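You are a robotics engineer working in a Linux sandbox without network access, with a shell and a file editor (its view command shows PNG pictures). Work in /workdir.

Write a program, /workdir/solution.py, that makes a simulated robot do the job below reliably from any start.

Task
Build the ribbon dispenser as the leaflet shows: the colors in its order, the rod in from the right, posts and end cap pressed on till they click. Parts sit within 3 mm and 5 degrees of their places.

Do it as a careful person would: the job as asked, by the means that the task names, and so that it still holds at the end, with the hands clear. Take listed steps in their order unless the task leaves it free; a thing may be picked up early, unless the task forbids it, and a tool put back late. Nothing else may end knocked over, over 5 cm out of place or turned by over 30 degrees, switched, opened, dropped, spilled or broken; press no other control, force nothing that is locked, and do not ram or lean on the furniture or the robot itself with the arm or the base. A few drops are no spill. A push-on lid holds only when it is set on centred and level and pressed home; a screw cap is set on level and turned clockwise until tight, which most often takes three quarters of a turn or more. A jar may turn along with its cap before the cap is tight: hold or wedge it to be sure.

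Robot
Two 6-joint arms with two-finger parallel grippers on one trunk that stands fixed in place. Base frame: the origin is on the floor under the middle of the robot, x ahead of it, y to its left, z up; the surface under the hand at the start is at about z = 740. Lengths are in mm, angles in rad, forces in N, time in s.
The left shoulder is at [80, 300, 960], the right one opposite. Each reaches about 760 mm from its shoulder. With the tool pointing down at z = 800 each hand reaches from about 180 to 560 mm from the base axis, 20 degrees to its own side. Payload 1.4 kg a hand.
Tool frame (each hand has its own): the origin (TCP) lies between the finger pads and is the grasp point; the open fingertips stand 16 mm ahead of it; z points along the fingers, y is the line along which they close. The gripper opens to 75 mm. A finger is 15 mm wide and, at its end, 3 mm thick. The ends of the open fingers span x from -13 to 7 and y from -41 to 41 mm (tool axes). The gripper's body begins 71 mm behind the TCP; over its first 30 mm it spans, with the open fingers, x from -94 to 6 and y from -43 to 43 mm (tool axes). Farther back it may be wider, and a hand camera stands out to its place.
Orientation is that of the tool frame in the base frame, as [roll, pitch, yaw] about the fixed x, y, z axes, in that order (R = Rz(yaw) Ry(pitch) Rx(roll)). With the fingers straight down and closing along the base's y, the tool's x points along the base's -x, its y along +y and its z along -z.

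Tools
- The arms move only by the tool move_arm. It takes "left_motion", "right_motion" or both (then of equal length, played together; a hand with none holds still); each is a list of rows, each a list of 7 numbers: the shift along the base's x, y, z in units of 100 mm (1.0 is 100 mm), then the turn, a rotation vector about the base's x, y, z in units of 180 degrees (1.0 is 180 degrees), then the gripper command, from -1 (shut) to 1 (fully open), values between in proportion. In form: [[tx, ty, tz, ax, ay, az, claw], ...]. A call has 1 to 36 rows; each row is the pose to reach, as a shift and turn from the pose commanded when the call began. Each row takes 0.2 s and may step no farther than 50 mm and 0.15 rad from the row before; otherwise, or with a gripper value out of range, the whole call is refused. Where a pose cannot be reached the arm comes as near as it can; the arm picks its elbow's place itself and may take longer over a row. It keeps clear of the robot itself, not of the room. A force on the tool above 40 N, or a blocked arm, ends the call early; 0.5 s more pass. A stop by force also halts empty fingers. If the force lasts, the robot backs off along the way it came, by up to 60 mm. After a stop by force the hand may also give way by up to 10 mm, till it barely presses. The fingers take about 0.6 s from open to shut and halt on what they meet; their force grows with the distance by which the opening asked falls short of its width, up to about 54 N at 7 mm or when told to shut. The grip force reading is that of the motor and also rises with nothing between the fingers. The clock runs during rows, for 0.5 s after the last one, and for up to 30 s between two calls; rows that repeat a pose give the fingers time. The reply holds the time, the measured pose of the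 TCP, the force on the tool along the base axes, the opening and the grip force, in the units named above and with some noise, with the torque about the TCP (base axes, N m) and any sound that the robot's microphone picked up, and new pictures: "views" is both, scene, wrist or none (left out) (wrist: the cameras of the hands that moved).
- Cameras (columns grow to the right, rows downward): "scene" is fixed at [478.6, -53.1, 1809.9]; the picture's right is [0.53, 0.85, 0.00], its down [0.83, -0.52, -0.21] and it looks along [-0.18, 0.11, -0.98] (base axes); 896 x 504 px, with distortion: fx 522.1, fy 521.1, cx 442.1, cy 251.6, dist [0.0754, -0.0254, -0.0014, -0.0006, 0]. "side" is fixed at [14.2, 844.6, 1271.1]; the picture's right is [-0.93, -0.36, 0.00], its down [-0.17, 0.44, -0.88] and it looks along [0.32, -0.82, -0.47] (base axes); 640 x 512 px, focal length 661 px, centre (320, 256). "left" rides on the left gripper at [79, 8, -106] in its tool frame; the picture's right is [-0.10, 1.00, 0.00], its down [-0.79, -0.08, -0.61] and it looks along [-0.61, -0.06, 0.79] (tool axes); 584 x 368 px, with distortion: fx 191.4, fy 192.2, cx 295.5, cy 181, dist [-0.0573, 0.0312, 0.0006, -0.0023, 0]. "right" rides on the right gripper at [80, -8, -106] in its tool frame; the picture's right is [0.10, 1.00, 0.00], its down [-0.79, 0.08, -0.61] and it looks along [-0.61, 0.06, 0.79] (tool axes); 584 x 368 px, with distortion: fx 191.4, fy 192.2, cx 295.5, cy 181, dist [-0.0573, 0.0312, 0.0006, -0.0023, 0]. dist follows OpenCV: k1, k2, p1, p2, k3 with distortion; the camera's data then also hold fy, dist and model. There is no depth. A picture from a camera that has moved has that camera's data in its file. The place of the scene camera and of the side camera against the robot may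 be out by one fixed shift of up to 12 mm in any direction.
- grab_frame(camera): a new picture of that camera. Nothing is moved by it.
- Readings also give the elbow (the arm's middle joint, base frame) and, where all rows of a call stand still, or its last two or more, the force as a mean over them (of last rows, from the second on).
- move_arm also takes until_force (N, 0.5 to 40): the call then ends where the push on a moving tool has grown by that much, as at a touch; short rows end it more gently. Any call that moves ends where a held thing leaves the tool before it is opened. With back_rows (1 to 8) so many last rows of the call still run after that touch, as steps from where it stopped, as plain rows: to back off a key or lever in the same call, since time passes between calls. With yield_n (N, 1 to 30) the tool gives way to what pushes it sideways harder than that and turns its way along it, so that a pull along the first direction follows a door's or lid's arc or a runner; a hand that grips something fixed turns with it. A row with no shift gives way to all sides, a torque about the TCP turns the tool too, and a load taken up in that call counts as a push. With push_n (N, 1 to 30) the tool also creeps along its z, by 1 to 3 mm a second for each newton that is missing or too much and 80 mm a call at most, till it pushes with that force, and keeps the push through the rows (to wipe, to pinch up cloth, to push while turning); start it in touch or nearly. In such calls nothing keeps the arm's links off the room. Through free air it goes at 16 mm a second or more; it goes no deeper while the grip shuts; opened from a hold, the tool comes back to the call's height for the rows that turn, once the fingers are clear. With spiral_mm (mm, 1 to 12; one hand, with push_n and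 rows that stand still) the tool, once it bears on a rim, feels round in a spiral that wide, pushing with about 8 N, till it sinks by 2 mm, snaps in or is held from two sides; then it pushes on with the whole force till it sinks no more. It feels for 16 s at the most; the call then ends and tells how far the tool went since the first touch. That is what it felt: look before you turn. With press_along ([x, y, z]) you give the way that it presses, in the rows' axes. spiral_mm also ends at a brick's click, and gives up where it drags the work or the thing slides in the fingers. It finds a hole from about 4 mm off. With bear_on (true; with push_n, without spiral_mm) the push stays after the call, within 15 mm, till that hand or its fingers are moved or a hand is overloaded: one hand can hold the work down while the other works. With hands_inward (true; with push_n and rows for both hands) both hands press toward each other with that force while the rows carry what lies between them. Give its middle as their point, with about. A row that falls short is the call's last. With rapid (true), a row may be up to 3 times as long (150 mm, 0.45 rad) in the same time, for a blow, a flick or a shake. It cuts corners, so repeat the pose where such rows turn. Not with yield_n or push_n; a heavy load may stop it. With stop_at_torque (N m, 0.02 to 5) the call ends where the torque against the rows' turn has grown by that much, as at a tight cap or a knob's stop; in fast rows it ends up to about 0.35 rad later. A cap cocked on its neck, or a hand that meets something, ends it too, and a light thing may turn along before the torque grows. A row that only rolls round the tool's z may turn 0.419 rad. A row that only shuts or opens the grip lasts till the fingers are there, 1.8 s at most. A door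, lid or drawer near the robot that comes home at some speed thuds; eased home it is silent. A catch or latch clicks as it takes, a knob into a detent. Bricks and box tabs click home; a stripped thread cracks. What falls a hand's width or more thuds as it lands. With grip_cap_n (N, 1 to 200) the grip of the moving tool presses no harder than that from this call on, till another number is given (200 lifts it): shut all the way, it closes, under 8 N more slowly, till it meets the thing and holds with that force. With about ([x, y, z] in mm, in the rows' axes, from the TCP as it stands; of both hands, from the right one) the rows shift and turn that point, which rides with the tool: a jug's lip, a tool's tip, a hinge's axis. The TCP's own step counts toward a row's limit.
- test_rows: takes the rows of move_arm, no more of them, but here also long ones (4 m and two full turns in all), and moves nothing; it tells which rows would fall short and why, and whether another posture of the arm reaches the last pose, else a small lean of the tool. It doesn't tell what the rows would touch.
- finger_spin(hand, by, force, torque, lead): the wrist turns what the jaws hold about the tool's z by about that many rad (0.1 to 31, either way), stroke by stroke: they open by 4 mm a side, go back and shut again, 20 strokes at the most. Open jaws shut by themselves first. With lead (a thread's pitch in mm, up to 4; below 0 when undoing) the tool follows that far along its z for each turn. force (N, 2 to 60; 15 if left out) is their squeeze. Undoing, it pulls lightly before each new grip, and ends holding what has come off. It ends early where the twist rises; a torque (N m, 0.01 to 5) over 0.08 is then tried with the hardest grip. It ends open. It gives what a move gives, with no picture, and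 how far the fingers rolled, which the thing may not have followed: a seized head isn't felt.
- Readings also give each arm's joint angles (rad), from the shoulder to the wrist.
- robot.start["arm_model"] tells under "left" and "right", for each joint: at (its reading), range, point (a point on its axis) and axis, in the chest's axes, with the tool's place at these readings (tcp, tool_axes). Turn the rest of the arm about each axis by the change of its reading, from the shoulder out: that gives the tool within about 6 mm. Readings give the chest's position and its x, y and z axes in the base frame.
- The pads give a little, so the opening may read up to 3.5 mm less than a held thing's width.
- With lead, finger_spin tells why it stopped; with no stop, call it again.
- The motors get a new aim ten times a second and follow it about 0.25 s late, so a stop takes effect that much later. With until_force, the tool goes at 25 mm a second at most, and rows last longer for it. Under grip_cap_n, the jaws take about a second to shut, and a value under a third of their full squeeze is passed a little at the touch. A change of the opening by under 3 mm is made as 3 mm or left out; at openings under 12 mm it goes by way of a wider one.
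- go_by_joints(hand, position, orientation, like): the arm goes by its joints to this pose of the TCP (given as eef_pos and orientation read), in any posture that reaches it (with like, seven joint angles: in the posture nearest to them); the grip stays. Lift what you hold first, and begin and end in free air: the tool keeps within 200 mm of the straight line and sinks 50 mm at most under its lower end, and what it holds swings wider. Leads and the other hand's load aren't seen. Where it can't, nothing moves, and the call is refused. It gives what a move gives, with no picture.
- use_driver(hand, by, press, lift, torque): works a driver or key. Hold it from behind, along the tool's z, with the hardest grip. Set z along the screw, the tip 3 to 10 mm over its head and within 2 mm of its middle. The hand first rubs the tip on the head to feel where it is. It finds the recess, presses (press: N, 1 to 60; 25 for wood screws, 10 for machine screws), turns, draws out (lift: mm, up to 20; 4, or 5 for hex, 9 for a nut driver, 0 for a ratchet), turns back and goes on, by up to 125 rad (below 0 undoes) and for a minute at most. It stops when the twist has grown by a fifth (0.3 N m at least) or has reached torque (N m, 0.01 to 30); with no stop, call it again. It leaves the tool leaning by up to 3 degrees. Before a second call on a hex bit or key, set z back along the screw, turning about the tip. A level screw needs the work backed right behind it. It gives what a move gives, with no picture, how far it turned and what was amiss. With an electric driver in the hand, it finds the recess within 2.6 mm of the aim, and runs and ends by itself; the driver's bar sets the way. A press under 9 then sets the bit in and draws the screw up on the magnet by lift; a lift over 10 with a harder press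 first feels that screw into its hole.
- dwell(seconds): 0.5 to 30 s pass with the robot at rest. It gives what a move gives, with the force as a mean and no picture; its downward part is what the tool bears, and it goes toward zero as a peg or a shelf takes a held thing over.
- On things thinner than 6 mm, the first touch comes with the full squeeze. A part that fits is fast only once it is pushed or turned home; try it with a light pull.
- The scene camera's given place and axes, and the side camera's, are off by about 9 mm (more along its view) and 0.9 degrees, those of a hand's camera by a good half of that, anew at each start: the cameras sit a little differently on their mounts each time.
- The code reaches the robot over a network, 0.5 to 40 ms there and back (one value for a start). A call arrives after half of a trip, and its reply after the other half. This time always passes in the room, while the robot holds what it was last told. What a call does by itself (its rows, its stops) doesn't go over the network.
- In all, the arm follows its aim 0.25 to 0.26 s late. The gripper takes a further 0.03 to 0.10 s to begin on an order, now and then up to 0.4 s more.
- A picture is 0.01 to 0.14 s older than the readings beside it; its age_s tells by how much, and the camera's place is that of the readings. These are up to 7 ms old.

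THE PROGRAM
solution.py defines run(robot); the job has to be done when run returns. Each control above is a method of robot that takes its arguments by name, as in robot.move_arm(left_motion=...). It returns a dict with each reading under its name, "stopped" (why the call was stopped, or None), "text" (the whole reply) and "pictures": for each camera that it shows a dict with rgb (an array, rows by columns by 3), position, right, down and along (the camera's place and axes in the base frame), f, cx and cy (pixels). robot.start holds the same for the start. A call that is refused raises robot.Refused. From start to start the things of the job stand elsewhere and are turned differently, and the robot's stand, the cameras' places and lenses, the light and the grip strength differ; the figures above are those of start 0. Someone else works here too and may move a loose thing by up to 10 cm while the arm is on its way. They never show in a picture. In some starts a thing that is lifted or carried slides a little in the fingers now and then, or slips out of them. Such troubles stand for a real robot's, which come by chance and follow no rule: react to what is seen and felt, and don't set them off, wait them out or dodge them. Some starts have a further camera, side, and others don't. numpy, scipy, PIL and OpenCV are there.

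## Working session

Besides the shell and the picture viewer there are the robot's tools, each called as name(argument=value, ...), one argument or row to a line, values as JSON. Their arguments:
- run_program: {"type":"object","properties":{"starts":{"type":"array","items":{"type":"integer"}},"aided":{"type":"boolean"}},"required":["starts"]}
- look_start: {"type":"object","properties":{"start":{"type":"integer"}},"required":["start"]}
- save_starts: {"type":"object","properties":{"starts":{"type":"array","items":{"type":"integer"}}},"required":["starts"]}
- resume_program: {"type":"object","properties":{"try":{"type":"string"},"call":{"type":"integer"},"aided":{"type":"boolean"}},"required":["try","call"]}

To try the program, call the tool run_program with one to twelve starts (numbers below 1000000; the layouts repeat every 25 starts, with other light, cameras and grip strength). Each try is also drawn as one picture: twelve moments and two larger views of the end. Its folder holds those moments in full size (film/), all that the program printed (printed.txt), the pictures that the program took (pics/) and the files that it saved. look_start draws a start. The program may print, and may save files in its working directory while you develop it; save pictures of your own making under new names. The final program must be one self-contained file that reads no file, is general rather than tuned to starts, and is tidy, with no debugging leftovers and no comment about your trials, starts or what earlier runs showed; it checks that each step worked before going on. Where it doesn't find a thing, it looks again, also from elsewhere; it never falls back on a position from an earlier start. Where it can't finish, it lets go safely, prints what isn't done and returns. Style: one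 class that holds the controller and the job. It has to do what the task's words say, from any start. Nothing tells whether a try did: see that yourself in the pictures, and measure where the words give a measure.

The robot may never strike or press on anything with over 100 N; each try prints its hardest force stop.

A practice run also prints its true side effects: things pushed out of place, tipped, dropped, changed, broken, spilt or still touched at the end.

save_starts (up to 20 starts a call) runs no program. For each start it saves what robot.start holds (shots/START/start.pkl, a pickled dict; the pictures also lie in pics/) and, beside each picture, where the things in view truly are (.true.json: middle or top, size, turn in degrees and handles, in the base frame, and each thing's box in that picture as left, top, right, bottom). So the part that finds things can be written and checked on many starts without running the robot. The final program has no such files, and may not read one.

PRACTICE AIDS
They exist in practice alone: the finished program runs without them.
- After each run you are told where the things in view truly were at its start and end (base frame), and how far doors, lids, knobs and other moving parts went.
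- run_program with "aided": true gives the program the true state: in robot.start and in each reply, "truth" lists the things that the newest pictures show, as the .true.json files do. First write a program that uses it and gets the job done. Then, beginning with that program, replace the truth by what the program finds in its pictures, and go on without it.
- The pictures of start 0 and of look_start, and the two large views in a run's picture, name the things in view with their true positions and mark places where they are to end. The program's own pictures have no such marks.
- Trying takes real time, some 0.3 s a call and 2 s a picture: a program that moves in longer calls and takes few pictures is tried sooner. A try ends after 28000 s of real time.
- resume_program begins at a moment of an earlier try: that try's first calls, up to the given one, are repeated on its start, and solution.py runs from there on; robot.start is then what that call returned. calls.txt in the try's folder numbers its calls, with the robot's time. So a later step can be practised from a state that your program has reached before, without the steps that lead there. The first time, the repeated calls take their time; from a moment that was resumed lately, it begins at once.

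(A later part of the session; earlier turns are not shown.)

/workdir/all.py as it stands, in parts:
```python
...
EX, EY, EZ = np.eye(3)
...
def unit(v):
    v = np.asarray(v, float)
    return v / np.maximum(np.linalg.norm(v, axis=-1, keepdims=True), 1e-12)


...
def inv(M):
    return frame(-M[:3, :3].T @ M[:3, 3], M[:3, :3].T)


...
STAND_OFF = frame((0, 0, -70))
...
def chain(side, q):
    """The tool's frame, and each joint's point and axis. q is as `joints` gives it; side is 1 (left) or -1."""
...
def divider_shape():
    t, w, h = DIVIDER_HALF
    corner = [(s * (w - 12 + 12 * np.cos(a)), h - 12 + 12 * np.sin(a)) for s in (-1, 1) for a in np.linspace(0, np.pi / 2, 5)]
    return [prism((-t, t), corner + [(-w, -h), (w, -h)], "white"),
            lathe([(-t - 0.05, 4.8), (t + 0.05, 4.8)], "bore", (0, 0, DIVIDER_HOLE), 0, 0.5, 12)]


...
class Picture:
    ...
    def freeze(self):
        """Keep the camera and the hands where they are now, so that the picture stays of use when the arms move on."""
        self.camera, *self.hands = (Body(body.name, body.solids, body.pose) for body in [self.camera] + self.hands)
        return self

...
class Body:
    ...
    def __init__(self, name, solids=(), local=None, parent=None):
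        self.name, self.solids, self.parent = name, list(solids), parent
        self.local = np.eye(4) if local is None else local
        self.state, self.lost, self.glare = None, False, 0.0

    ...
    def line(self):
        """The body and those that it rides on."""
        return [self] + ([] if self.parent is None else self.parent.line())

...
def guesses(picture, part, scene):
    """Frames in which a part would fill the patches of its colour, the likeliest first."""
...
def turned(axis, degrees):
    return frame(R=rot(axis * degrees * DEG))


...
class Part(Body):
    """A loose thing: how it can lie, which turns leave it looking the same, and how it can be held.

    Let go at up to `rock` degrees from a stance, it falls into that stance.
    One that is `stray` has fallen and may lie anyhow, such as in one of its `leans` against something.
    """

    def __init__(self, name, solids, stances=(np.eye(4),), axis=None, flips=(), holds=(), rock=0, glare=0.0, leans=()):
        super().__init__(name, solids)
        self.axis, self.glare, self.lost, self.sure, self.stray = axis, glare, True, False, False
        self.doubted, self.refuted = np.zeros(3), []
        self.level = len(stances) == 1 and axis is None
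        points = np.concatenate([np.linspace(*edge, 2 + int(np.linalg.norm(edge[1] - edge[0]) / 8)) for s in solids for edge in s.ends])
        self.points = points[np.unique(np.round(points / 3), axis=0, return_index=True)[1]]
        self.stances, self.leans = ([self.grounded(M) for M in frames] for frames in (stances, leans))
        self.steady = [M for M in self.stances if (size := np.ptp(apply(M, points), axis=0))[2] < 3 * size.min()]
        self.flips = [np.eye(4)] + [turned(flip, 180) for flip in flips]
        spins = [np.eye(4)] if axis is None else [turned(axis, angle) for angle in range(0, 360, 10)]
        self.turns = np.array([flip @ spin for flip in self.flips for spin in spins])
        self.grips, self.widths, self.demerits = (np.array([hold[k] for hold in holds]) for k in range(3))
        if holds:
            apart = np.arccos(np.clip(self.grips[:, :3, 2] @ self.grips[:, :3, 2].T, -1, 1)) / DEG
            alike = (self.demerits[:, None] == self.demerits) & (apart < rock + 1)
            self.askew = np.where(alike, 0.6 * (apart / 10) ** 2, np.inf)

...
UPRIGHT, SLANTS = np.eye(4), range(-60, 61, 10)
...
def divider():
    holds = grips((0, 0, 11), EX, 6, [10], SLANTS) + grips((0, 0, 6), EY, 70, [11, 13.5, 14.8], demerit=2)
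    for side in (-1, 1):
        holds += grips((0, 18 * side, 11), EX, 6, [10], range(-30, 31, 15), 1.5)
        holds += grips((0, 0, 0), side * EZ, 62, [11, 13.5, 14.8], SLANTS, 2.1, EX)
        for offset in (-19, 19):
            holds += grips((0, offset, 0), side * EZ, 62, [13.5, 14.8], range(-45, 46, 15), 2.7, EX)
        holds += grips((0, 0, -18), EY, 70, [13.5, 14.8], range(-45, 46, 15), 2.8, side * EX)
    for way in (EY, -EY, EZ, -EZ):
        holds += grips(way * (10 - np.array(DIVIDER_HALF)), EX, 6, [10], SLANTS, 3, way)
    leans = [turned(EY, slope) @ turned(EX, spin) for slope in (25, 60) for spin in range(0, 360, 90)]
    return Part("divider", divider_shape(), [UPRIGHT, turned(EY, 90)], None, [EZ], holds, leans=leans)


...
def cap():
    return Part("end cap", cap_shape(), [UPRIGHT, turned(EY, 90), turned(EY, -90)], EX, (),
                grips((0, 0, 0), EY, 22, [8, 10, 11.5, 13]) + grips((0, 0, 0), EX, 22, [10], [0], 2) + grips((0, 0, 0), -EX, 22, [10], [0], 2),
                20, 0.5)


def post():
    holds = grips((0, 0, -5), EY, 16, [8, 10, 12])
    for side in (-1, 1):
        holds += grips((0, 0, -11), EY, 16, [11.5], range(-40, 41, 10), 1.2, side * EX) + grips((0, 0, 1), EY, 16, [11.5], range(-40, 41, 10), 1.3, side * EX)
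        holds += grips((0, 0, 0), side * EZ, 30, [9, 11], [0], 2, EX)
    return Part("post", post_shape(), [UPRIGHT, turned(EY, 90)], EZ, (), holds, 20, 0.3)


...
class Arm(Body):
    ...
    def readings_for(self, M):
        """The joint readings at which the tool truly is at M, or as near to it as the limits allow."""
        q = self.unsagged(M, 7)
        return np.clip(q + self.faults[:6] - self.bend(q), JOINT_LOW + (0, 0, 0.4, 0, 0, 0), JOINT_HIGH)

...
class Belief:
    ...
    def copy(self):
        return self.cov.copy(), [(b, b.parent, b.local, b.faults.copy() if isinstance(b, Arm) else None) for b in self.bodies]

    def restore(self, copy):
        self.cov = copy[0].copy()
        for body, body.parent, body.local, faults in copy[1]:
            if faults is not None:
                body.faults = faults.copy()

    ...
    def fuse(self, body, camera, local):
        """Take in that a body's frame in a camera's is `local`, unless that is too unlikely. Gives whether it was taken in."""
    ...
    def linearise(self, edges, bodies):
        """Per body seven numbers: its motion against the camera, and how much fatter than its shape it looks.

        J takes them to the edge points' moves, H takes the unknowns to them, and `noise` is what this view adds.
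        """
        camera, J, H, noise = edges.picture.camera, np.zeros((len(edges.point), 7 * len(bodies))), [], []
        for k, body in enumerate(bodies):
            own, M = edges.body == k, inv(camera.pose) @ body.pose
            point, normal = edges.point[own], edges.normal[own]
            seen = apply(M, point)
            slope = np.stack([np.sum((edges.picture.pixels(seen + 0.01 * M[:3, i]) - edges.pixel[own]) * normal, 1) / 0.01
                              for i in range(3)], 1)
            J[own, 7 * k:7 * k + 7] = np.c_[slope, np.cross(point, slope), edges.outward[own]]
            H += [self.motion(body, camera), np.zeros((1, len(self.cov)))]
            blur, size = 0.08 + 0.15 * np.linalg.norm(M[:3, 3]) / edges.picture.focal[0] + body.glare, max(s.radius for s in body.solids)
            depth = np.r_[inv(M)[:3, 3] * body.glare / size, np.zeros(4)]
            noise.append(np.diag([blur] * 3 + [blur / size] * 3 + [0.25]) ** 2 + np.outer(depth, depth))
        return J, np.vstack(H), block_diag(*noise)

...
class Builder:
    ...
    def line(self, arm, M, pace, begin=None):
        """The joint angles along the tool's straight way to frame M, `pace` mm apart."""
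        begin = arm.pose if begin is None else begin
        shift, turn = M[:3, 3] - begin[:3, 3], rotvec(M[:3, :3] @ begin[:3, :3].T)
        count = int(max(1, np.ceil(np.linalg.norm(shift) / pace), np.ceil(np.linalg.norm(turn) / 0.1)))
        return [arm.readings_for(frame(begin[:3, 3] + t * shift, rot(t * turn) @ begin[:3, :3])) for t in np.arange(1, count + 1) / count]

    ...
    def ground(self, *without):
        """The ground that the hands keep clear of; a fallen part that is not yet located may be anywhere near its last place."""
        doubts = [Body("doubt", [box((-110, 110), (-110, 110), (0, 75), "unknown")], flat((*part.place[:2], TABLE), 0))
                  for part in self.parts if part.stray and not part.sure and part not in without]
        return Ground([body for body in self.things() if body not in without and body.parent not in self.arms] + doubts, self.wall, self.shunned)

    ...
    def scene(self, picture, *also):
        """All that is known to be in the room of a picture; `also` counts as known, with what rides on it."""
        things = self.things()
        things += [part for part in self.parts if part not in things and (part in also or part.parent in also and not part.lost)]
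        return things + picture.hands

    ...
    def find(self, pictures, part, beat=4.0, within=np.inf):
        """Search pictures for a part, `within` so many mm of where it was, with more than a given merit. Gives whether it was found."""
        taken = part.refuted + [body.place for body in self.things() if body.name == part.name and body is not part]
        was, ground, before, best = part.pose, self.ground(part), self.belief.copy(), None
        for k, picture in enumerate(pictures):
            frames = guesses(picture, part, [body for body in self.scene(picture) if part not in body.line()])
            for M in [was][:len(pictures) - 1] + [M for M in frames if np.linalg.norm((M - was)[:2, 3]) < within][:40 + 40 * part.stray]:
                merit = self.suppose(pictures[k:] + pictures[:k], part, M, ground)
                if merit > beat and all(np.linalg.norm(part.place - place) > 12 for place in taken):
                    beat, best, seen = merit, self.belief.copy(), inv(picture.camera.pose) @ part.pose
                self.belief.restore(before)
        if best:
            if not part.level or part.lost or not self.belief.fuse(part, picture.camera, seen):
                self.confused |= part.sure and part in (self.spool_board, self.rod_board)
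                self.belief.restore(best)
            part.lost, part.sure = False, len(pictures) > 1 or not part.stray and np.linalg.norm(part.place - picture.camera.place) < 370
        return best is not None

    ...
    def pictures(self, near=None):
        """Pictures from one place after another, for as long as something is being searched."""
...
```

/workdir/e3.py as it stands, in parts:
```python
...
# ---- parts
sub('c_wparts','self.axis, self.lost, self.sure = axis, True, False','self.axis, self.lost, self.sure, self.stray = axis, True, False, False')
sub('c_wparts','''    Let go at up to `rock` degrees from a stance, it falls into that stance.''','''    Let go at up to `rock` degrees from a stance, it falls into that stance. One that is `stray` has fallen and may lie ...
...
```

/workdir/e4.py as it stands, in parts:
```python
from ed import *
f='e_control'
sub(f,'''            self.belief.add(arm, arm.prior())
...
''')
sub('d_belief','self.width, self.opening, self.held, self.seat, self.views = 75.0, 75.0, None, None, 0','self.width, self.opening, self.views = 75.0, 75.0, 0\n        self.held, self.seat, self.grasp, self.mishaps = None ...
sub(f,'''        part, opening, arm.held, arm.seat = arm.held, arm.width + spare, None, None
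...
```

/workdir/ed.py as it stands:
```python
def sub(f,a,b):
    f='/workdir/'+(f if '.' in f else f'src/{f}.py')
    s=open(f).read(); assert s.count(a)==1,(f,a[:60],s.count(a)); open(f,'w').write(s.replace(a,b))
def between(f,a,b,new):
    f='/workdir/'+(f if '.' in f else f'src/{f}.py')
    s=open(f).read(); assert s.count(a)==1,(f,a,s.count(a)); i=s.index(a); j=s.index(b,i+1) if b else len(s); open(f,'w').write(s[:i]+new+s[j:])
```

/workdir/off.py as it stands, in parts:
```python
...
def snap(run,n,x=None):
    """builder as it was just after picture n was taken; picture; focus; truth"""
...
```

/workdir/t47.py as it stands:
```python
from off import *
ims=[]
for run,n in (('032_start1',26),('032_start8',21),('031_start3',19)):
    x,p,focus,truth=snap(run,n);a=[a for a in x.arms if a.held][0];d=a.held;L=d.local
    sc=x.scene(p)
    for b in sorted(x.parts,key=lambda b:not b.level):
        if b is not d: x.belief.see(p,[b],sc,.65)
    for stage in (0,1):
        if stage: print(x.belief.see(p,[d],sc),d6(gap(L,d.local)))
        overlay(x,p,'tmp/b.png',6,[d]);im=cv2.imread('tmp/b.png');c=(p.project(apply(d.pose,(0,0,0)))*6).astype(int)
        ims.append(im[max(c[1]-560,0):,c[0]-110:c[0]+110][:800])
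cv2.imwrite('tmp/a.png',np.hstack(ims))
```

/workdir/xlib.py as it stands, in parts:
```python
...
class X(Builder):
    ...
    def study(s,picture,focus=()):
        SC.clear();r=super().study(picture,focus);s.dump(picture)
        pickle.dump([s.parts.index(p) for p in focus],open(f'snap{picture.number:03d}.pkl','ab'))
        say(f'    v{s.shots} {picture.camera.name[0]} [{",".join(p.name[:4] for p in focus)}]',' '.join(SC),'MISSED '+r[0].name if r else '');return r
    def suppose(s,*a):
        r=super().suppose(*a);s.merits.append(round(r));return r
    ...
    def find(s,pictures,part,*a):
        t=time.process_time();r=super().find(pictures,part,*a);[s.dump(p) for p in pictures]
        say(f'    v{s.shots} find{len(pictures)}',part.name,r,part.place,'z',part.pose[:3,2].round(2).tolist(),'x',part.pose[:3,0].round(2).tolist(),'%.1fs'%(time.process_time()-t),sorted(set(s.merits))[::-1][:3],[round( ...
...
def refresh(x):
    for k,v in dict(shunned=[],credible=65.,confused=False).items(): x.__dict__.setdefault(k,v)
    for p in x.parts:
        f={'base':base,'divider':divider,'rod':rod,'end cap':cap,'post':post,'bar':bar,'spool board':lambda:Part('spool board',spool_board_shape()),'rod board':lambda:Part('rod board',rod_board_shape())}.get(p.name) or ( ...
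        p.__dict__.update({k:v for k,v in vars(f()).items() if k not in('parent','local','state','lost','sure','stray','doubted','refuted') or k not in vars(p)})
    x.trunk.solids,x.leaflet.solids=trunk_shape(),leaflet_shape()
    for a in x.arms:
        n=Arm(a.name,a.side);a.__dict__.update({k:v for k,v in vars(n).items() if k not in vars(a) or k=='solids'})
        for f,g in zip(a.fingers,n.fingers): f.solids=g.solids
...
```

View /workdir/tmp/a.png

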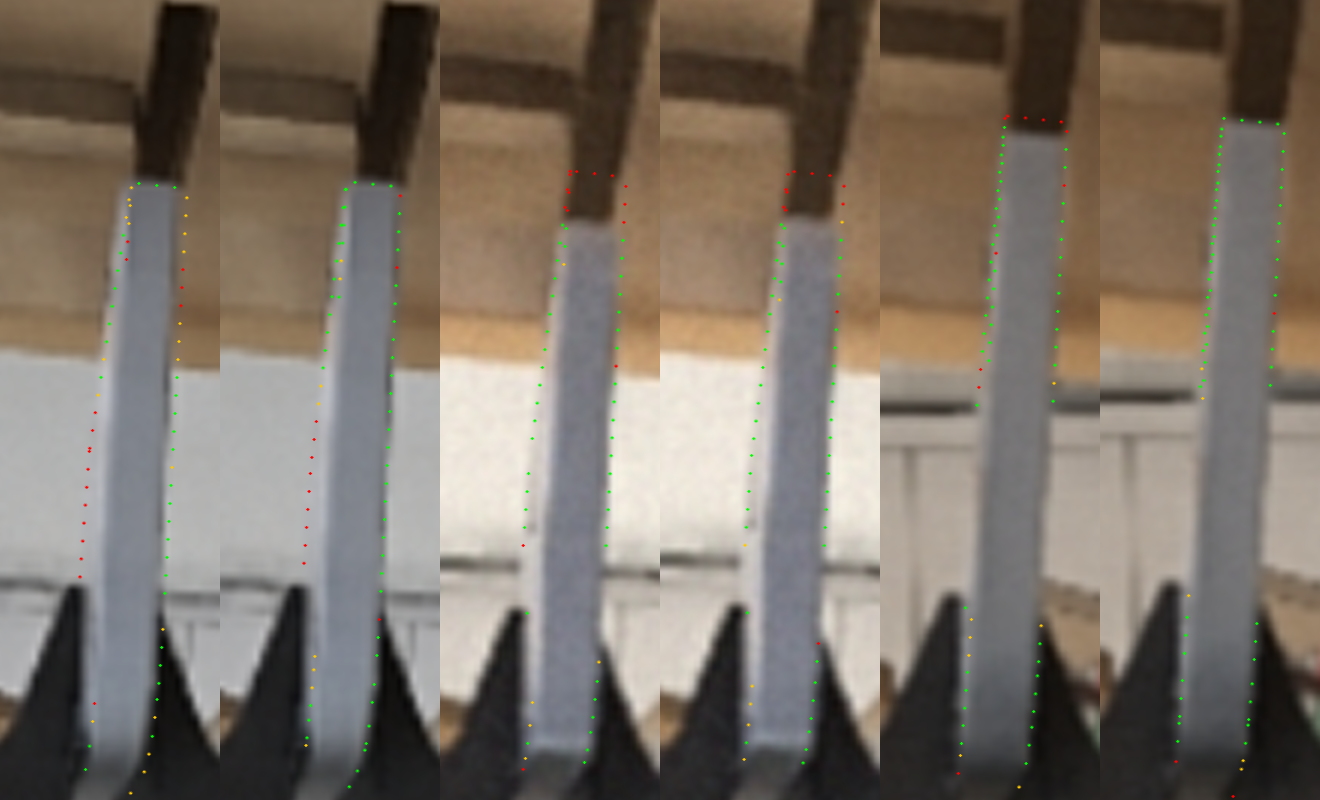

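```bash
cd /workdir && python3 - <<'E'
from ed import *
sub('d_belief','''            J[own, 7 * k:7 * k + 7]''','''            if body.plate:
                slope[np.abs(unit(slope)[:, 0]) > 0.97, 1:] = 0
            J[own, 7 * k:7 * k + 7]''')
sub('d_belief','''        J takes them to the edge points' moves, H takes the unknowns to them, and `noise` is what this view adds.
''','''        J takes them to the edge points' moves, H takes the unknowns to them, and `noise` is what this view adds.
        The rims of a plate that is seen edge-on tell nothing of its motion in its own plane.
''')
sub('c_view','self.state, self.lost, self.glare = None, False, 0.0','self.state, self.lost, self.glare, self.plate = None, False, 0.0, False')
sub('c_wparts','''rock=0, glare=0.0, leans=()):''','''rock=0, glare=0.0, leans=(), mimics=()):''')
sub('c_wparts','''    One that is `stray` has fallen and may lie anyhow, such as in one of its `leans` against something.''','''    One that is `stray` has fallen and may lie anyhow, such as in one of its `leans`. The turns in `mimics` change its look but little.''')
sub('c_wparts','''        self.doubted, self.refuted = np.zeros(3), []''','''        self.doubted, self.refuted, self.mimics = np.zeros(3), [], mimics''')
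sub('c_wparts','''        self.stances, self.leans =''','''        self.plate = np.ptp(points[:, 0]) < 0.2 * np.ptp(points[:, 1:], axis=0).min()
        self.stances, self.leans =''')
sub('c_wparts','''    leans = [turned(EY, slope) @ turned(EX, spin) for slope in (25, 60) for spin in range(0, 360, 90)]
    return Part("divider", divider_shape(), [UPRIGHT, turned(EY, 90)], None, [EZ], holds, leans=leans)''','''    spins = [turned(EX, spin) for spin in range(0, 360, 90)]
    leans = [turned(EY, slope) @ spin for slope in (25, 60) for spin in spins]
    return Part("divider", divider_shape(), [UPRIGHT, turned(EY, 90)], None, [EZ], holds, leans=leans, mimics=spins[1:])''')
sub('c_wparts','''                20, 0.5)''','''                20, 0.5, mimics=[turned(EY, 180)])''')
sub('c_wparts','''EZ, (), holds, 20, 0.3)''','''EZ, (), holds, 20, 0.3, mimics=[turned(EY, 180)])''')
between('e_control','''        was, ground, before, best = part.pose''','''        if best:''','''        was, ground, before, best, pose = part.pose, self.ground(part), self.belief.copy(), None, None

        def trials():
            for k, picture in enumerate(pictures):
                frames = guesses(picture, part, [body for body in self.scene(picture) if part not in body.line()])
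                frames = [M for M in frames if np.linalg.norm((M - was)[:2, 3]) < within][:80 if part.stray else 40]
                yield from ((k, M) for M in [was][:len(pictures) - 1] + frames)
            if best and part.stray:
                yield from itertools.product(range(len(pictures)), [pose @ turn for turn in part.mimics])

        for k, M in trials():
            merit = self.suppose(pictures[k:] + pictures[:k], part, M, ground)
            if merit > beat and all(np.linalg.norm(part.place - place) > 12 for place in taken):
                beat, best, pose, camera = merit, self.belief.copy(), part.pose, pictures[k].camera
                seen = inv(camera.pose) @ pose
            self.belief.restore(before)
''')
sub('e_control','''not self.belief.fuse(part, picture.camera, seen):''','''not self.belief.fuse(part, camera, seen):''')
sub('e_control','''np.linalg.norm(part.place - picture.camera.place) < 370''','''np.linalg.norm(part.place - camera.place) < 370''')
sub('xlib.py','''    x.trunk.solids,x.leaflet.solids=''','''    for b in x.belief.bodies+x.hands+[x.trunk,x.leaflet]: b.__dict__.setdefault('plate',False)
    x.trunk.solids,x.leaflet.solids=''')
E
python3 t47.py; cat > t48.py <<'E'
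from off import *
import re
run=sys.argv[1];n=int(sys.argv[2]);ps=[]
for k in (n-2,n-1,n):
    x,p,focus,truth=snap(run,k);x.study(p);ps.append(p.freeze())
d=[d for d in x.parts if d.stray and not d.sure][0];ms=[];sp=x.suppose
def spy(*a):
    r=sp(*a);ms.append((round(r),tuple(d.pose[:3,2].round(1).tolist())));return r
x.suppose=spy;x.find(ps,d,12,90);print(sorted(set(ms[:-9]))[::-1][:30:3]);print(ms[-9:])
E
python3 t48.py 032_start8 14; python3 - <<'E'
from off import *
import re
for run,n in (('032_start1',24),('032_start8',18),('031_start3',16),('031_start3',37),('032_start18',25)):
    x,p,f,t=snap(run,n);a=[a for a in x.arms if a.held][0];q=a.readings_for(a.pose@STAND_OFF);M,P,_=chain(a.side,q);print(run,a.name,q,P[2:5].round(0).tolist())
E
```

```text
(np.float64(0.8132442926393494), np.float64(56.07171070440383)) [ 0.13  1.49 -1.09  1.   -0.19  0.68]
(np.float64(0.6180976249194691), np.float64(50.43191711611591)) [-0.1   0.01 -0.07 -0.   -0.02  0.38]
(np.float64(0.8430618161296267), np.float64(67.15847813979062)) [-0.19  0.43  1.03  0.16  0.19  0.55]
[(848, (-0.1, 1.0, -0.0)), (840, (-0.1, 1.0, -0.0)), (835, (-0.1, 1.0, -0.0)), (831, (-0.1, 1.0, -0.0)), (660, (1.0, 0.0, -0.1)), (605, (-1.0, -0.0, 0.1)), (479, (-0.0, 0.9, -0.4)), (0, (1.0, 0.1, 0.1)), (0, (1.0, -0.0, -0.1)), (0, (0.9, 0.1, -0.5))]
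[(0, (1.0, 0.1, 0.2)), (0, (0.1, -1.0, 0.0)), (549, (-1.0, -0.1, -0.2)), (0, (1.0, 0.1, -0.0)), (0, (0.1, -1.0, 0.0)), (0, (-1.0, -0.0, -0.1)), (0, (1.0, 0.0, -0.1)), (0, (0.1, -1.0, 0.0)), (0, (-1.0, -0.0, 0.1))]
032_start1 left [-1.24  0.34  2.53 -1.16  0.68 -0.44] [[95.0, 197.0, 1209.0], [136.0, 81.0, 989.0], [160.0, 11.0, 978.0]]
032_start8 left [ 0.15  0.65  1.77  1.25 -1.03 -1.56] [[237.0, 327.0, 1171.0], [442.0, 359.0, 1027.0], [405.0, 353.0, 963.0]]
031_start3 left [-0.1   0.51  1.84  1.28 -0.75 -1.54] [[209.0, 285.0, 1190.0], [424.0, 263.0, 1060.0], [390.0, 266.0, 995.0]]
031_start3 left [-0.37  0.54  2.1  -0.21 -1.26 -1.09] [[205.0, 244.0, 1187.0], [365.0, 183.0, 1002.0], [411.0, 165.0, 947.0]]
032_start18 left [ 0.08  0.5   2.17  1.25 -1.03 -1.08] [[205.0, 312.0, 1192.0], [370.0, 325.0, 1002.0], [319.0, 321.0, 949.0]]
```

```bash
cd /workdir && ls && wc -l src/*.py && cat mk.sh && cat x10.py && cat x7.py
```

```text
all.py
armfit.py
armfit2.py
ba.py
crop.py
dev.py
devv.py
e1.py
e2.py
e3.py
e4.py
ed.py
ev.sh
explib.py
geofit.py
kin.py
lg.sh
lh.sh
mk.sh
mont.py
off.py
pics
resume.txt
runs
shots
solution.py
src
src_025
src_030
src_old
start0
t1.py
t10.py
t11.py
t12.py
t13.py
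t14.py
t15.py
t16.py
t17.py
t18.py
t19.py
t2.py
t20.py
t21.py
t22.py
t23.py
t24.py
t25.py
t26.py
t27.py
t28.py
t29.py
t3.py
t30.py
t31.py
t32.py
t33.py
t34.py
t35.py
t36.py
t37.py
t38.py
t39.py
t4.py
t40.py
t41.py
t42.py
t43.py
t44.py
t45.py
t46.py
t47.py
t48.py
t5.py
t6.py
t7.py
t8.py
t9.py
tmp
tr.py
x1.py
x10.py
x2.py
x3.py
x4.py
x5.py
x6.py
x7.py
x8.py
x9.py
xlib.py
zoom.py
   111 src/a_geo.py
    60 src/b_arm.py
   199 src/b_shapes.py
   214 src/c_view.py
   140 src/c_wfind.py
   143 src/c_wparts.py
   285 src/d_belief.py
   112 src/d_ground.py
   832 src/e_control.py
   287 src/f_job.py
  2383 total
#!/bin/sh
cat src/*.py xlib.py $1 > solution.py && python3 -c "import ast;ast.parse(open('solution.py').read())"

# ---- injected drops
DROP=dict(divider=0.25,spool=0.35,rod=0.5,cap=0.4,post=0.25,bar=0.5)
RNG=np.random.default_rng()
_get=Spy.__getattr__
def _getattr(s,name):
    f=_get(s,name)
    if name!='move_arm': return f
    def g(**k):
        job=s.__dict__.pop('armed',None)
        if not job: return f(**k)
        hand,width=job;rows=k[hand+'_motion'];i=int(RNG.integers(min(2,len(rows)-1),len(rows)))
        rows=[list(r) for r in rows[:i+3]];rows+=[list(rows[-1])]*max(0,i+3-len(rows))
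        for r in rows[i:]: r[6]=min((width+8)/37.5-1,1)
        f(**{**k,hand+'_motion':rows[:36]});r=f(views='none',**{hand+'_motion':[[0]*6+[-1]]*2})
        say('INJECTED at',np.round(r[hand+'_eef_pos']),'row',i,'width',r[hand+'_grip_width']);return dict(r,stopped='injected drop')
    return g
Spy.__getattr__=_getattr
_follow=X.follow
def follow(s,arm,path,free=True):
    part=arm.held;who=sys._getframe(1).f_code.co_name
    if part and not part.level and not arm.seat and not getattr(part,'tested',0) and (who=='travel' or who=='glide' and RNG.random()<0.15):
        part.tested=1
        if RNG.random()<DROP[part.name.split()[-1]]: s.robot.armed=(arm.name,arm.width);s.victim=part
    _follow(s,arm,path,free)
X.follow=follow
_attempt=X.attempt
def attempt(s,step,*a,**k):
    try: return _attempt(s,step,*a,**k)
    except Halt as e:
        if step.__name__!='g' or not a or not isinstance(a[-1],Seat): raise
        seat=a[-1];bad=[p for p in s.parts if p.stray or p.lost] or [p for p in seat.parts if all(p is not t.part for t in s.seats)][:1]
        say('GAVE UP',seat.name,e,[(p.name,p.place.round()) for p in bad]);print('GAVE UP',seat.name,e)
        for arm in s.arms:
            if arm.held: s.let_go(arm,10)
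        for p in bad: p.stray=False;p.sure=True
        if len(a)==1: seat.part=next((p for p in bad if p in seat.parts),seat.parts[0])
        if seat.name in('divider','rod'): 
            for t in s.seats[5 if seat.name=='divider' else 10:11]: t.part=t.part or t.parts[0]
X.attempt=attempt
X.tidy=lambda s:None

DROP.update(divider=0.9)
_lay=X.lay_out
def lay_out(s):
    _lay(s);s.seats=s.seats[:5]
X.lay_out=lay_out

# ---- injected drops
DROP=dict(divider=0.25,spool=0.35,rod=0.5,cap=0.4,post=0.25,bar=0.5)
RNG=np.random.default_rng()
_get=Spy.__getattr__
def _getattr(s,name):
    f=_get(s,name)
    if name!='move_arm': return f
    def g(**k):
        job=s.__dict__.pop('armed',None)
        if not job: return f(**k)
        hand,width=job;rows=k[hand+'_motion'];i=int(RNG.integers(min(2,len(rows)-1),len(rows)))
        rows=[list(r) for r in rows[:i+3]];rows+=[list(rows[-1])]*max(0,i+3-len(rows))
        for r in rows[i:]: r[6]=min((width+8)/37.5-1,1)
        f(**{**k,hand+'_motion':rows[:36]});r=f(views='none',**{hand+'_motion':[[0]*6+[-1]]*2})
        say('INJECTED at',np.round(r[hand+'_eef_pos']),'row',i,'width',r[hand+'_grip_width']);return dict(r,stopped='injected drop')
    return g
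Spy.__getattr__=_getattr
_follow=X.follow
def follow(s,arm,path,free=True):
    part=arm.held;who=sys._getframe(1).f_code.co_name
    if part and not part.level and not arm.seat and not getattr(part,'tested',0) and (who=='travel' or who=='glide' and RNG.random()<0.15):
        part.tested=1
        if RNG.random()<DROP[part.name.split()[-1]]: s.robot.armed=(arm.name,arm.width);s.victim=part
    _follow(s,arm,path,free)
X.follow=follow
_attempt=X.attempt
def attempt(s,step,*a,**k):
    try: return _attempt(s,step,*a,**k)
    except Halt as e:
        if step.__name__!='g' or not a or not isinstance(a[-1],Seat): raise
        seat=a[-1];bad=[p for p in s.parts if p.stray or p.lost] or [p for p in seat.parts if all(p is not t.part for t in s.seats)][:1]
        say('GAVE UP',seat.name,e,[(p.name,p.place.round()) for p in bad]);print('GAVE UP',seat.name,e)
        for arm in s.arms:
            if arm.held: s.let_go(arm,10)
        for p in bad: p.stray=False;p.sure=True
        if len(a)==1: seat.part=next((p for p in bad if p in seat.parts),seat.parts[0])
        if seat.name in('divider','rod') and len(s.seats)>5: 
            for t in s.seats[5 if seat.name=='divider' else 10:11]: t.part=t.part or t.parts[0]
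X.attempt=attempt
X.tidy=lambda s:None
```

```bash
cd /workdir && cat src/a_geo.py src/b_arm.py src/b_shapes.py
```

```text
import contextlib
import functools
import itertools

import cv2
import numpy as np
from scipy.linalg import block_diag
from scipy.spatial import ConvexHull, cKDTree
from scipy.spatial.transform import Rotation

DEG = np.pi / 180
EX, EY, EZ = np.eye(3)
TABLE = 740.0


# ---------------------------------------------------------------- rigid motions

def unit(v):
    v = np.asarray(v, float)
    return v / np.maximum(np.linalg.norm(v, axis=-1, keepdims=True), 1e-12)


def rot(v):
    """The rotation matrix of a rotation vector."""
    return cv2.Rodrigues(np.asarray(v, float))[0]


def rotvec(R):
    return Rotation.from_matrix(R).as_rotvec()


def frame(p=(0, 0, 0), R=None):
    M = np.eye(4)
    M[:3, 3] = p
    if R is not None:
        M[:3, :3] = R
    return M


def flat(p, yaw):
    return frame(p, rot(EZ * yaw))


def inv(M):
    return frame(-M[:3, :3].T @ M[:3, 3], M[:3, :3].T)


def apply(M, P):
    return np.asarray(P, float) @ M[:3, :3].T + M[:3, 3]


def apply_all(frames, P):
    return P @ frames[:, :3, :3].transpose(0, 2, 1) + frames[:, None, :3, 3]


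def nudge(d):
    """The motion of six numbers: a shift and a rotation vector."""
    return frame(d[:3], rot(d[3:]))


def gap(A, B):
    """The six numbers that lead from frame A to frame B, in A's axes."""
    D = inv(A) @ B
    return np.r_[D[:3, 3], rotvec(D[:3, :3])]


def adjoint(M):
    """Takes a small motion in the axes of frame M to the same motion about the origin."""
    A = np.zeros((6, 6))
    A[:3, :3] = A[3:, 3:] = M[:3, :3]
    A[:3, 3:] = np.cross(M[:3, 3], M[:3, :3].T).T
    return A


def shifted(M, d):
    """One frame or an array of them, shifted by d."""
    M = M.copy()
    M[..., :3, 3] += d
    return M


def turn_onto(a, b):
    """The least rotation that takes direction a to direction b."""
    return rot(unit(np.cross(a, b)) * np.arctan2(np.linalg.norm(np.cross(a, b)), np.dot(a, b)))


def grid(*axes):
    """All combinations of the values along some axes, one to a row."""
    return np.array(list(itertools.product(*axes)), float)


def spaced(first, last, pitch):
    return np.linspace(first, last, int(np.ceil(abs(last - first) / pitch)) + 1)


def yaw_of(M):
    return np.arctan2(M[1, 0], M[0, 0])


def wrap(a):
    return (a + np.pi) % (2 * np.pi) - np.pi


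def squared(R):
    u, _, v = np.linalg.svd(R)
    return u @ v


def sigma(shift, turn):
    """Standard deviations of a pose from millimetres and degrees."""
    return np.r_[np.broadcast_to(shift, 3), np.broadcast_to(turn, 3) * DEG].astype(float)


# ---------------------------------------------------------------- the arms

UPPER_ARM, FOREARM, WRIST = 264.0, (245.0, 60.0), 74.0
ELBOW_STRAIGHT = np.arctan2(FOREARM[1], FOREARM[0])
TOOL_FROM_WRIST = np.array([44.0, 0.0, 166.3])
TOOL_AHEAD = np.array([[0, 0, 1.0], [0, 1, 0], [-1, 0, 0]])
TOOL_DOWN = np.diag([-1.0, 1, -1])
STAND_OFF = frame((0, 0, -70))
JOINT_LOW = np.array([-2.58, -1.535, 0.035, -1.535, -1.535, -2.059])
JOINT_HIGH = np.array([2.58, 2.059, 3.054, 1.535, 1.535, 2.059])
HAND_FIELD = np.array([1.4, 0.88])
JOINT_STIFFNESS = np.array([80.0, 80.0, 80.0, 10.0, 10.0, 10.0])


def chain(side, q):
    """The tool's frame, and each joint's point and axis. q is as `joints` gives it; side is 1 (left) or -1."""
    R, p = rot(EZ * q[0]), np.array([60.0, 300.0 * side, 960.0])
    points, axes = [p], [EZ]
    links = ((20, 0, 0), (0, 0, UPPER_ARM), (FOREARM[0], 0, FOREARM[1]), (WRIST, 0, 0), (0, 0, 0))
    for link, axis, angle in zip(links, (EY, EY, EY, EZ, EX), (q[1], q[2] - np.pi / 2, q[3], q[4], q[5])):
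        p = p + R @ link
        points.append(p)
        axes.append(R @ axis)
        R = R @ rot(axis * angle)
    R = R @ TOOL_AHEAD
    return frame(p + R @ TOOL_FROM_WRIST, R), np.array(points), np.array(axes)


def joints(side, M):
    """Joint angles (elbow up) for one tool frame or an array of them."""
    w = M[..., :3, 3] - M[..., :3, :3] @ TOOL_FROM_WRIST - (60.0, 300.0 * side, 960.0)
    swing = np.arctan2(w[..., 1], w[..., 0])
    c, s = np.cos(swing)[..., None], np.sin(swing)[..., None]
    x, y, z = np.moveaxis(M[..., :3, :3] @ TOOL_AHEAD.T, -2, 0)
    ahead, across = c * x + s * y, c * y - s * x
    pitch = np.arctan2(-z[..., 0], ahead[..., 0])
    bend, roll = np.arcsin(np.clip(across[..., 0], -1, 1)), np.arctan2(-across[..., 2], across[..., 1])
    out, up = np.hypot(w[..., 0], w[..., 1]) - 20 - WRIST * np.cos(pitch), w[..., 2] + WRIST * np.sin(pitch)
    span, fore = np.hypot(out, up), np.hypot(*FOREARM)
    fold = np.arccos(np.clip((span ** 2 - UPPER_ARM ** 2 - fore ** 2) / (2 * UPPER_ARM * fore), -1, 1))
    shoulder = np.arctan2(out, up) - np.arctan2(fore * np.sin(fold), UPPER_ARM + fore * np.cos(fold))
    elbow = fold + ELBOW_STRAIGHT
    return np.stack([swing, shoulder, elbow, pitch - shoulder - elbow + np.pi / 2, bend, roll], -1)


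def gravity_torques(side, q):
    """The torque of the arm's own weight on each joint, in N m."""
    M, p, axes = chain(side, q)
    middles = np.array([(p[1] + p[2]) / 2, (p[2] + p[3]) / 2, p[3], apply(M, (-44, 0, -110))])
    masses = np.array([1.2, 1.0, 0.4, 1.0]) * (np.arange(6)[:, None] <= (1, 2, 2, 5))
    lever = np.einsum("jk,jkc->jc", masses, middles - p[:, None])
    return 0.00981 * (lever[:, 0] * axes[:, 1] - lever[:, 1] * axes[:, 0])


def hand_axes(yaw, lean=0.0, toward=None):
    """Fingers down with the camera looking toward `yaw`, then leaning by `lean` toward the bearing `toward`."""
    toward = yaw if toward is None else toward
    return rot(lean * np.array([np.sin(toward), -np.cos(toward), 0])) @ rot(EZ * yaw) @ TOOL_DOWN


# ---------------------------------------------------------------- the look of things

# Per material: log brightness, log red/green and log blue/green against the table, and their spreads.
MATERIALS = {
    "table": (0.00, 0.00, 0.00, 0.15, 0.015),
    "felt": (-0.50, -0.20, -0.05, 0.15, 0.025),
    "wood": (-0.24, 0.19, -0.25, 0.15, 0.035),
    "holder": (-0.62, 0.16, -0.23, 0.30, 0.06),
    "slot": (-1.37, 0.27, -0.34, 0.30, 0.10),
    "white": (0.13, -0.01, 0.03, 0.13, 0.025),
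    "card": (0.00, 0.01, -0.03, 0.15, 0.035),
    "pink": (-0.42, 0.49, 0.24, 0.18, 0.05),
    "green": (-0.41, -0.55, -0.24, 0.18, 0.08),
    "yellow": (-0.13, 0.18, -0.88, 0.15, 0.10),
    "purple": (-0.78, 0.27, 0.61, 0.18, 0.06),
    "walnut": (-1.05, 0.21, -0.14, 0.22, 0.06),
    "brass": (-0.47, 0.13, -0.68, 0.35, 0.22),
    "steel": (-0.45, -0.04, 0.04, 0.25, 0.04),
    "bore": (-1.30, 0.05, -0.05, 0.55, 0.20),
    "hand": (-0.95, -0.01, 0.03, 0.25, 0.05),
    "unknown": (0.00, 0.00, 0.00, 99.0, 99.0),
}
MATERIAL = {name: i for i, name in enumerate(MATERIALS)}
TINT = np.array([m[:3] for m in MATERIALS.values()])
TINT_SPREAD = np.array([(m[3], m[4], m[4]) for m in MATERIALS.values()])
TO_TINT = np.array([[0, 1, 0], [1, -1, 0], [0, -1, 1]], float)


class Solid:
    """A convex piece of a thing; `trust` weighs its edges in a fit. A slim piece that mirrors the room has a `core` line and a `girth`."""

    def __init__(self, points, material, trust=1.0):
        self.core, self.girth = None, 0.0
        points = np.asarray(points, float)
        hull = ConvexHull(points)
        _, first, face = np.unique(np.round(hull.equations, 4) + 0.0, axis=0, return_index=True, return_inverse=True)
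        face = face.ravel()
        self.normals, self.offsets = hull.equations[first, :3], -hull.equations[first, 3]
        edges = [(s[(k + 1) % 3], s[(k + 2) % 3], face[i], face[j])
                 for i, s in enumerate(hull.simplices) for k, j in enumerate(hull.neighbors[i])
                 if i < j and face[i] != face[j]]
        a, b, self.face_a, self.face_b = np.array(edges).T
        self.ends = np.stack([points[a], points[b]], 1)
        self.sharp = np.sum(self.normals[self.face_a] * self.normals[self.face_b], 1) < 0.8
        self.points = points[hull.vertices]
        self.middle = (points.min(0) + points.max(0)) / 2
        self.radius = np.linalg.norm(points - self.middle, axis=1).max()
        self.material, self.trust = MATERIAL[material], trust


def box(x, y, z, material, trust=1.0):
    return Solid(list(itertools.product(x, y, z)), material, trust)


def about(middle, size):
    return middle - size / 2, middle + size / 2


def lathe(profile, material, at=(0, 0, 0), axis=2, trust=1.0, sides=24):
    """A turned piece from (place along the axis, radius) pairs."""
    a = (np.arange(sides) + 0.5) * 2 * np.pi / sides
    grow = 2 / (1 + np.cos(np.pi / sides))
    rings = np.concatenate([np.c_[grow * r * np.cos(a), grow * r * np.sin(a), np.full(sides, z)] for z, r in profile])
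    return Solid(np.roll(rings, axis + 1, 1) + at, material, trust)


def prism(x, outline, material, trust=1.0):
    return Solid([(u, y, z) for u in x for y, z in outline], material, trust)


# The base: x runs to the dispenser's right, y to its back, z up from the table.
BASE_HALF, BASE_TOP = (108.0, 68.0), 26.0
SLOT_X, SLOT_Y, SLOT_FLOOR = 42.0 * np.arange(-2, 3), 20.0, 14.0
BAY_X = (SLOT_X[1:] + SLOT_X[:-1]) / 2
PEG_X, PEG_Y, PEG_TOP = (-84.0, 84.0), -48.0, 36.0
REST_Z = 54.0
# Parts have their middle as origin. The axis of a divider, spool, rod or cap is its x, that of a post its z.
DIVIDER_HALF, DIVIDER_HOLE = (3.0, 35.0, 31.0), 10.5
SPOOL_R, SPOOL_HALF = 28.0, 15.0
ROD_HALF, ROD_R, HEAD_R, HEAD_FROM = 105.0, 3.0, 11.0, 89.0
CAP_HALF, CAP_R = 11.0, 11.0
POST_HALF, POST_R, POST_BEVEL, POST_SHOULDER = 15.0, 8.0, 3.8, 5.0
BAR_HALF = (98.0, 9.0, 4.5)
BOARD_HALF, BOARD_TOP, BENCH_HALF = (130.0, 110.0), 8.0, 700.0
RACK_X, RACK_Y = 46.0 * np.arange(-2, 3), -55.0
NEST_X, NEST_Y, NEST_Z = 64.0 * np.arange(-1.5, 2), 61.3, 36.0
ROD_REST, BAR_REST, CAP_REST = (0.0, 71.3, 24.0), (0.0, 5.3, 20.5), (75.0, -70.4, 19.0)
STUD_X, STUD_Y = (-80.0, -10.0), -70.0
# The leaflet: its printed areas (left, right, bottom, top, darkness), and each bay's spool in its two largest drawings.
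SHEET_HALF, SHEET_HEIGHT, SHEET_LEAN = 210.0, 297.0, 60 * DEG
SHEET_PRINT = ((-200, 66, 276, 294, 0.4), (-198, -135, 172, 205, 0.6), (-112, -52, 168, 212, 0.25), (-35, 30, 170, 212, 0.35),
               (48, 108, 172, 210, 0.25), (142, 198, 162, 222, 0.35), (-197, -133, 35, 75, 0.25), (-114, -50, 35, 75, 0.35),
               (-32, 68, 42, 98, 0.75), (87, 195, 29, 99, 0.8))
SHEET_SPOOLS = (((108, 74), (-6.5, 90.5)), ((130, 74), (11.5, 85.5)), ((151, 74), (28.5, 80.5)), ((172.5, 74), (45.5, 76)))
RIBBONS = ("green", "pink", "purple", "yellow")
# A finger from its tip back: the tool's z, the span in x, and its faces' distances from the pad's plane.
FINGER = ((15.5, -1.5, 4.3, 0, 2.6), (10, -6.5, 5.5, 0, 3.4), (-5, -20, 5.6, 0, 6.1), (-18, -31, 6.2, 0.6, 8.6),
          (-32, -44, 6.2, 1.2, 15), (-45, -60, 6.2, 1.3, 20.4), (-56, -100, 6.2, 1.3, 26), (-70, -100, 6.2, 1.3, 28))
HAND_BALLS = np.array([(x, side * y, z, r) for side in (-1, 1) for x, y, z, r in (
    (-5, 20, 0, 24), (-22, 28, -38, 30), (-72, 24, -76, 38), (-16, 24, -80, 38), (-44, 0, -130, 36), (-44, 0, -168, 44),
    (35, 4, -120, 18), (87, 8, -117, 22))], float)


def base_shape():
    solids = [box(about(0, 2 * BASE_HALF[0]), about(0, 2 * BASE_HALF[1]), (0, BASE_TOP), "wood")]
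    solids += [box(about(x, 6.8), about(SLOT_Y, 71.0), (BASE_TOP - 1, BASE_TOP + 0.05), "slot") for x in SLOT_X]
    wedge = ((11, BASE_TOP), (23, BASE_TOP), (23, BASE_TOP + 8.5))
    solids += [prism(about(x, 35.0), [(SLOT_Y + s * y, z) for y, z in wedge], "wood", 0.0) for x in BAY_X for s in (-1, 1)]
    solids += [lathe([(BASE_TOP, 2.8), (PEG_TOP - 1, 2.8), (PEG_TOP, 1.8)], "brass", (x, PEG_Y, 0), sides=12) for x in PEG_X]
    return solids


def divider_shape():
    t, w, h = DIVIDER_HALF
    corner = [(s * (w - 12 + 12 * np.cos(a)), h - 12 + 12 * np.sin(a)) for s in (-1, 1) for a in np.linspace(0, np.pi / 2, 5)]
    return [prism((-t, t), corner + [(-w, -h), (w, -h)], "white"),
            lathe([(-t - 0.05, 4.8), (t + 0.05, 4.8)], "bore", (0, 0, DIVIDER_HOLE), 0, 0.5, 12)]


def spool_shape(colour):
    w = SPOOL_HALF
    return [lathe([(-w + 1.6, SPOOL_R - 1.4), (w - 1.6, SPOOL_R - 1.4)], colour, axis=0, sides=36),
            lathe([(-w, SPOOL_R), (-w + 1.6, SPOOL_R)], "card", axis=0, sides=36),
            lathe([(w - 1.6, SPOOL_R), (w, SPOOL_R)], "card", axis=0, sides=36),
            lathe([(-w - 0.05, 7.2), (w + 0.05, 7.2)], "bore", axis=0)]


def rod_shape():
    shaft = lathe([(-ROD_HALF, 0.9), (-ROD_HALF + 6, ROD_R), (HEAD_FROM, ROD_R)], "steel", axis=0)
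    shaft.core, shaft.girth = np.array([[(-ROD_HALF + 4, 0, 0), (HEAD_FROM - 3, 0, 0)]]), ROD_R
    return [shaft, lathe([(HEAD_FROM, HEAD_R), (ROD_HALF, HEAD_R)], "steel", axis=0)]


def cap_shape():
    return [lathe([(-CAP_HALF, 8.1), (-CAP_HALF + 3.8, CAP_R), (CAP_HALF, CAP_R)], "walnut", axis=0),
            lathe([(0, 4.3), (CAP_HALF + 0.05, 4.3)], "bore", axis=0, trust=0.3)]


def post_shape():
    return [lathe([(-POST_HALF, POST_R), (POST_BEVEL, POST_R)], "brass"),
            lathe([(POST_BEVEL, 3.0), (POST_HALF - 4, 3.0), (POST_HALF, 1.2)], "brass", sides=12),
            lathe([(-POST_HALF - 0.05, 4.3), (0, 4.3)], "bore", trust=0.3, sides=12)]


def bar_shape():
    x, y, z = BAR_HALF
    return [box((-x, x), (-y, y), (-z, z), "walnut")] + [
        lathe([(-z - 0.05, 3.5), (z + 0.05, 3.5)], "bore", (u, 0, 0), trust=0.5, sides=12) for u in PEG_X]


def plate():
    return box(about(0, 2 * BOARD_HALF[0]), about(0, 2 * BOARD_HALF[1]), (0, BOARD_TOP), "felt")


def spool_board_shape():
    solids = [plate()]
    solids += [box(about(x + s * 6.6, 6.0), about(RACK_Y, 70.0), (BOARD_TOP, 20), "holder", 0.5) for x in RACK_X for s in (-1, 1)]
    solids += [box(about(x, 36.0), about(NEST_Y + s * 18.0, 9.0), (BOARD_TOP, 17), "holder", 0.0) for x in NEST_X for s in (-1, 1)]
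    return solids


def rod_board_shape():
    solids = [plate()]
    solids += [box(about(x, 10.0), about(BAR_REST[1], 40.0), (BOARD_TOP, 16), "holder", 0.5) for x in (-60, 60)]
    for x in (-70, 50):
        solids.append(box(about(x, 10.0), about(ROD_REST[1], 40.0), (BOARD_TOP, 20), "holder", 0.5))
        solids += [box(about(x, 10.0), about(ROD_REST[1] + s * 7.8, 8.8), (20, 25), "holder", 0.5) for s in (-1, 1)]
    solids += [box(about(CAP_REST[0], 30.0), about(STUD_Y + s * 12.0, 6.0), (BOARD_TOP, 13), "holder", 0.5) for s in (-1, 1)]
    solids += [lathe([(BOARD_TOP, 2.3), (16, 2.3)], "holder", (x, STUD_Y, 0), trust=0.5, sides=12) for x in STUD_X]
    return solids


def on_sheet(u, v):
    """The point of the leaning leaflet that lies u to the right of its middle and v up from its foot."""
    return np.stack(np.broadcast_arrays(u, v * np.cos(SHEET_LEAN), v * np.sin(SHEET_LEAN)), -1)


def leaflet_shape():
    marks = np.linspace(-3, SHEET_HEIGHT + 10, 13)
    return [Solid([on_sheet(u, v) + (0, y, 0) for u, v, y in grid((-SHEET_HALF - 5, SHEET_HALF + 5), band, (0, 5))], "unknown", 0.0)
            for band in zip(marks, marks[1:])]


def trunk_shape():
    return [box((-100, 166), (-440, 440), (780, 860), "unknown", 0.0)] + [
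        lathe([(860, 55.0), (1020, 55.0)], "unknown", (60, y, 0), trust=0.0, sides=12) for y in (-300, 300)]


def finger_shape(side):
    """A finger in the tool's axes, its pad at y = 0 and its back toward `side`."""
    return [Solid([(x, side * y, level[0]) for level in pair for x in level[1:3] for y in level[3:]], "hand", float(pair[1][0] > -50))
            for pair in zip(FINGER, FINGER[1:])]


def palm_shape():
    return [box((-94, 6), (-48, 48), (-101, -60), "hand", 0.0),
            lathe([(-200, 32.0), (-101, 32.0)], "hand", (-44, 0, 0), trust=0.0, sides=12)]
```

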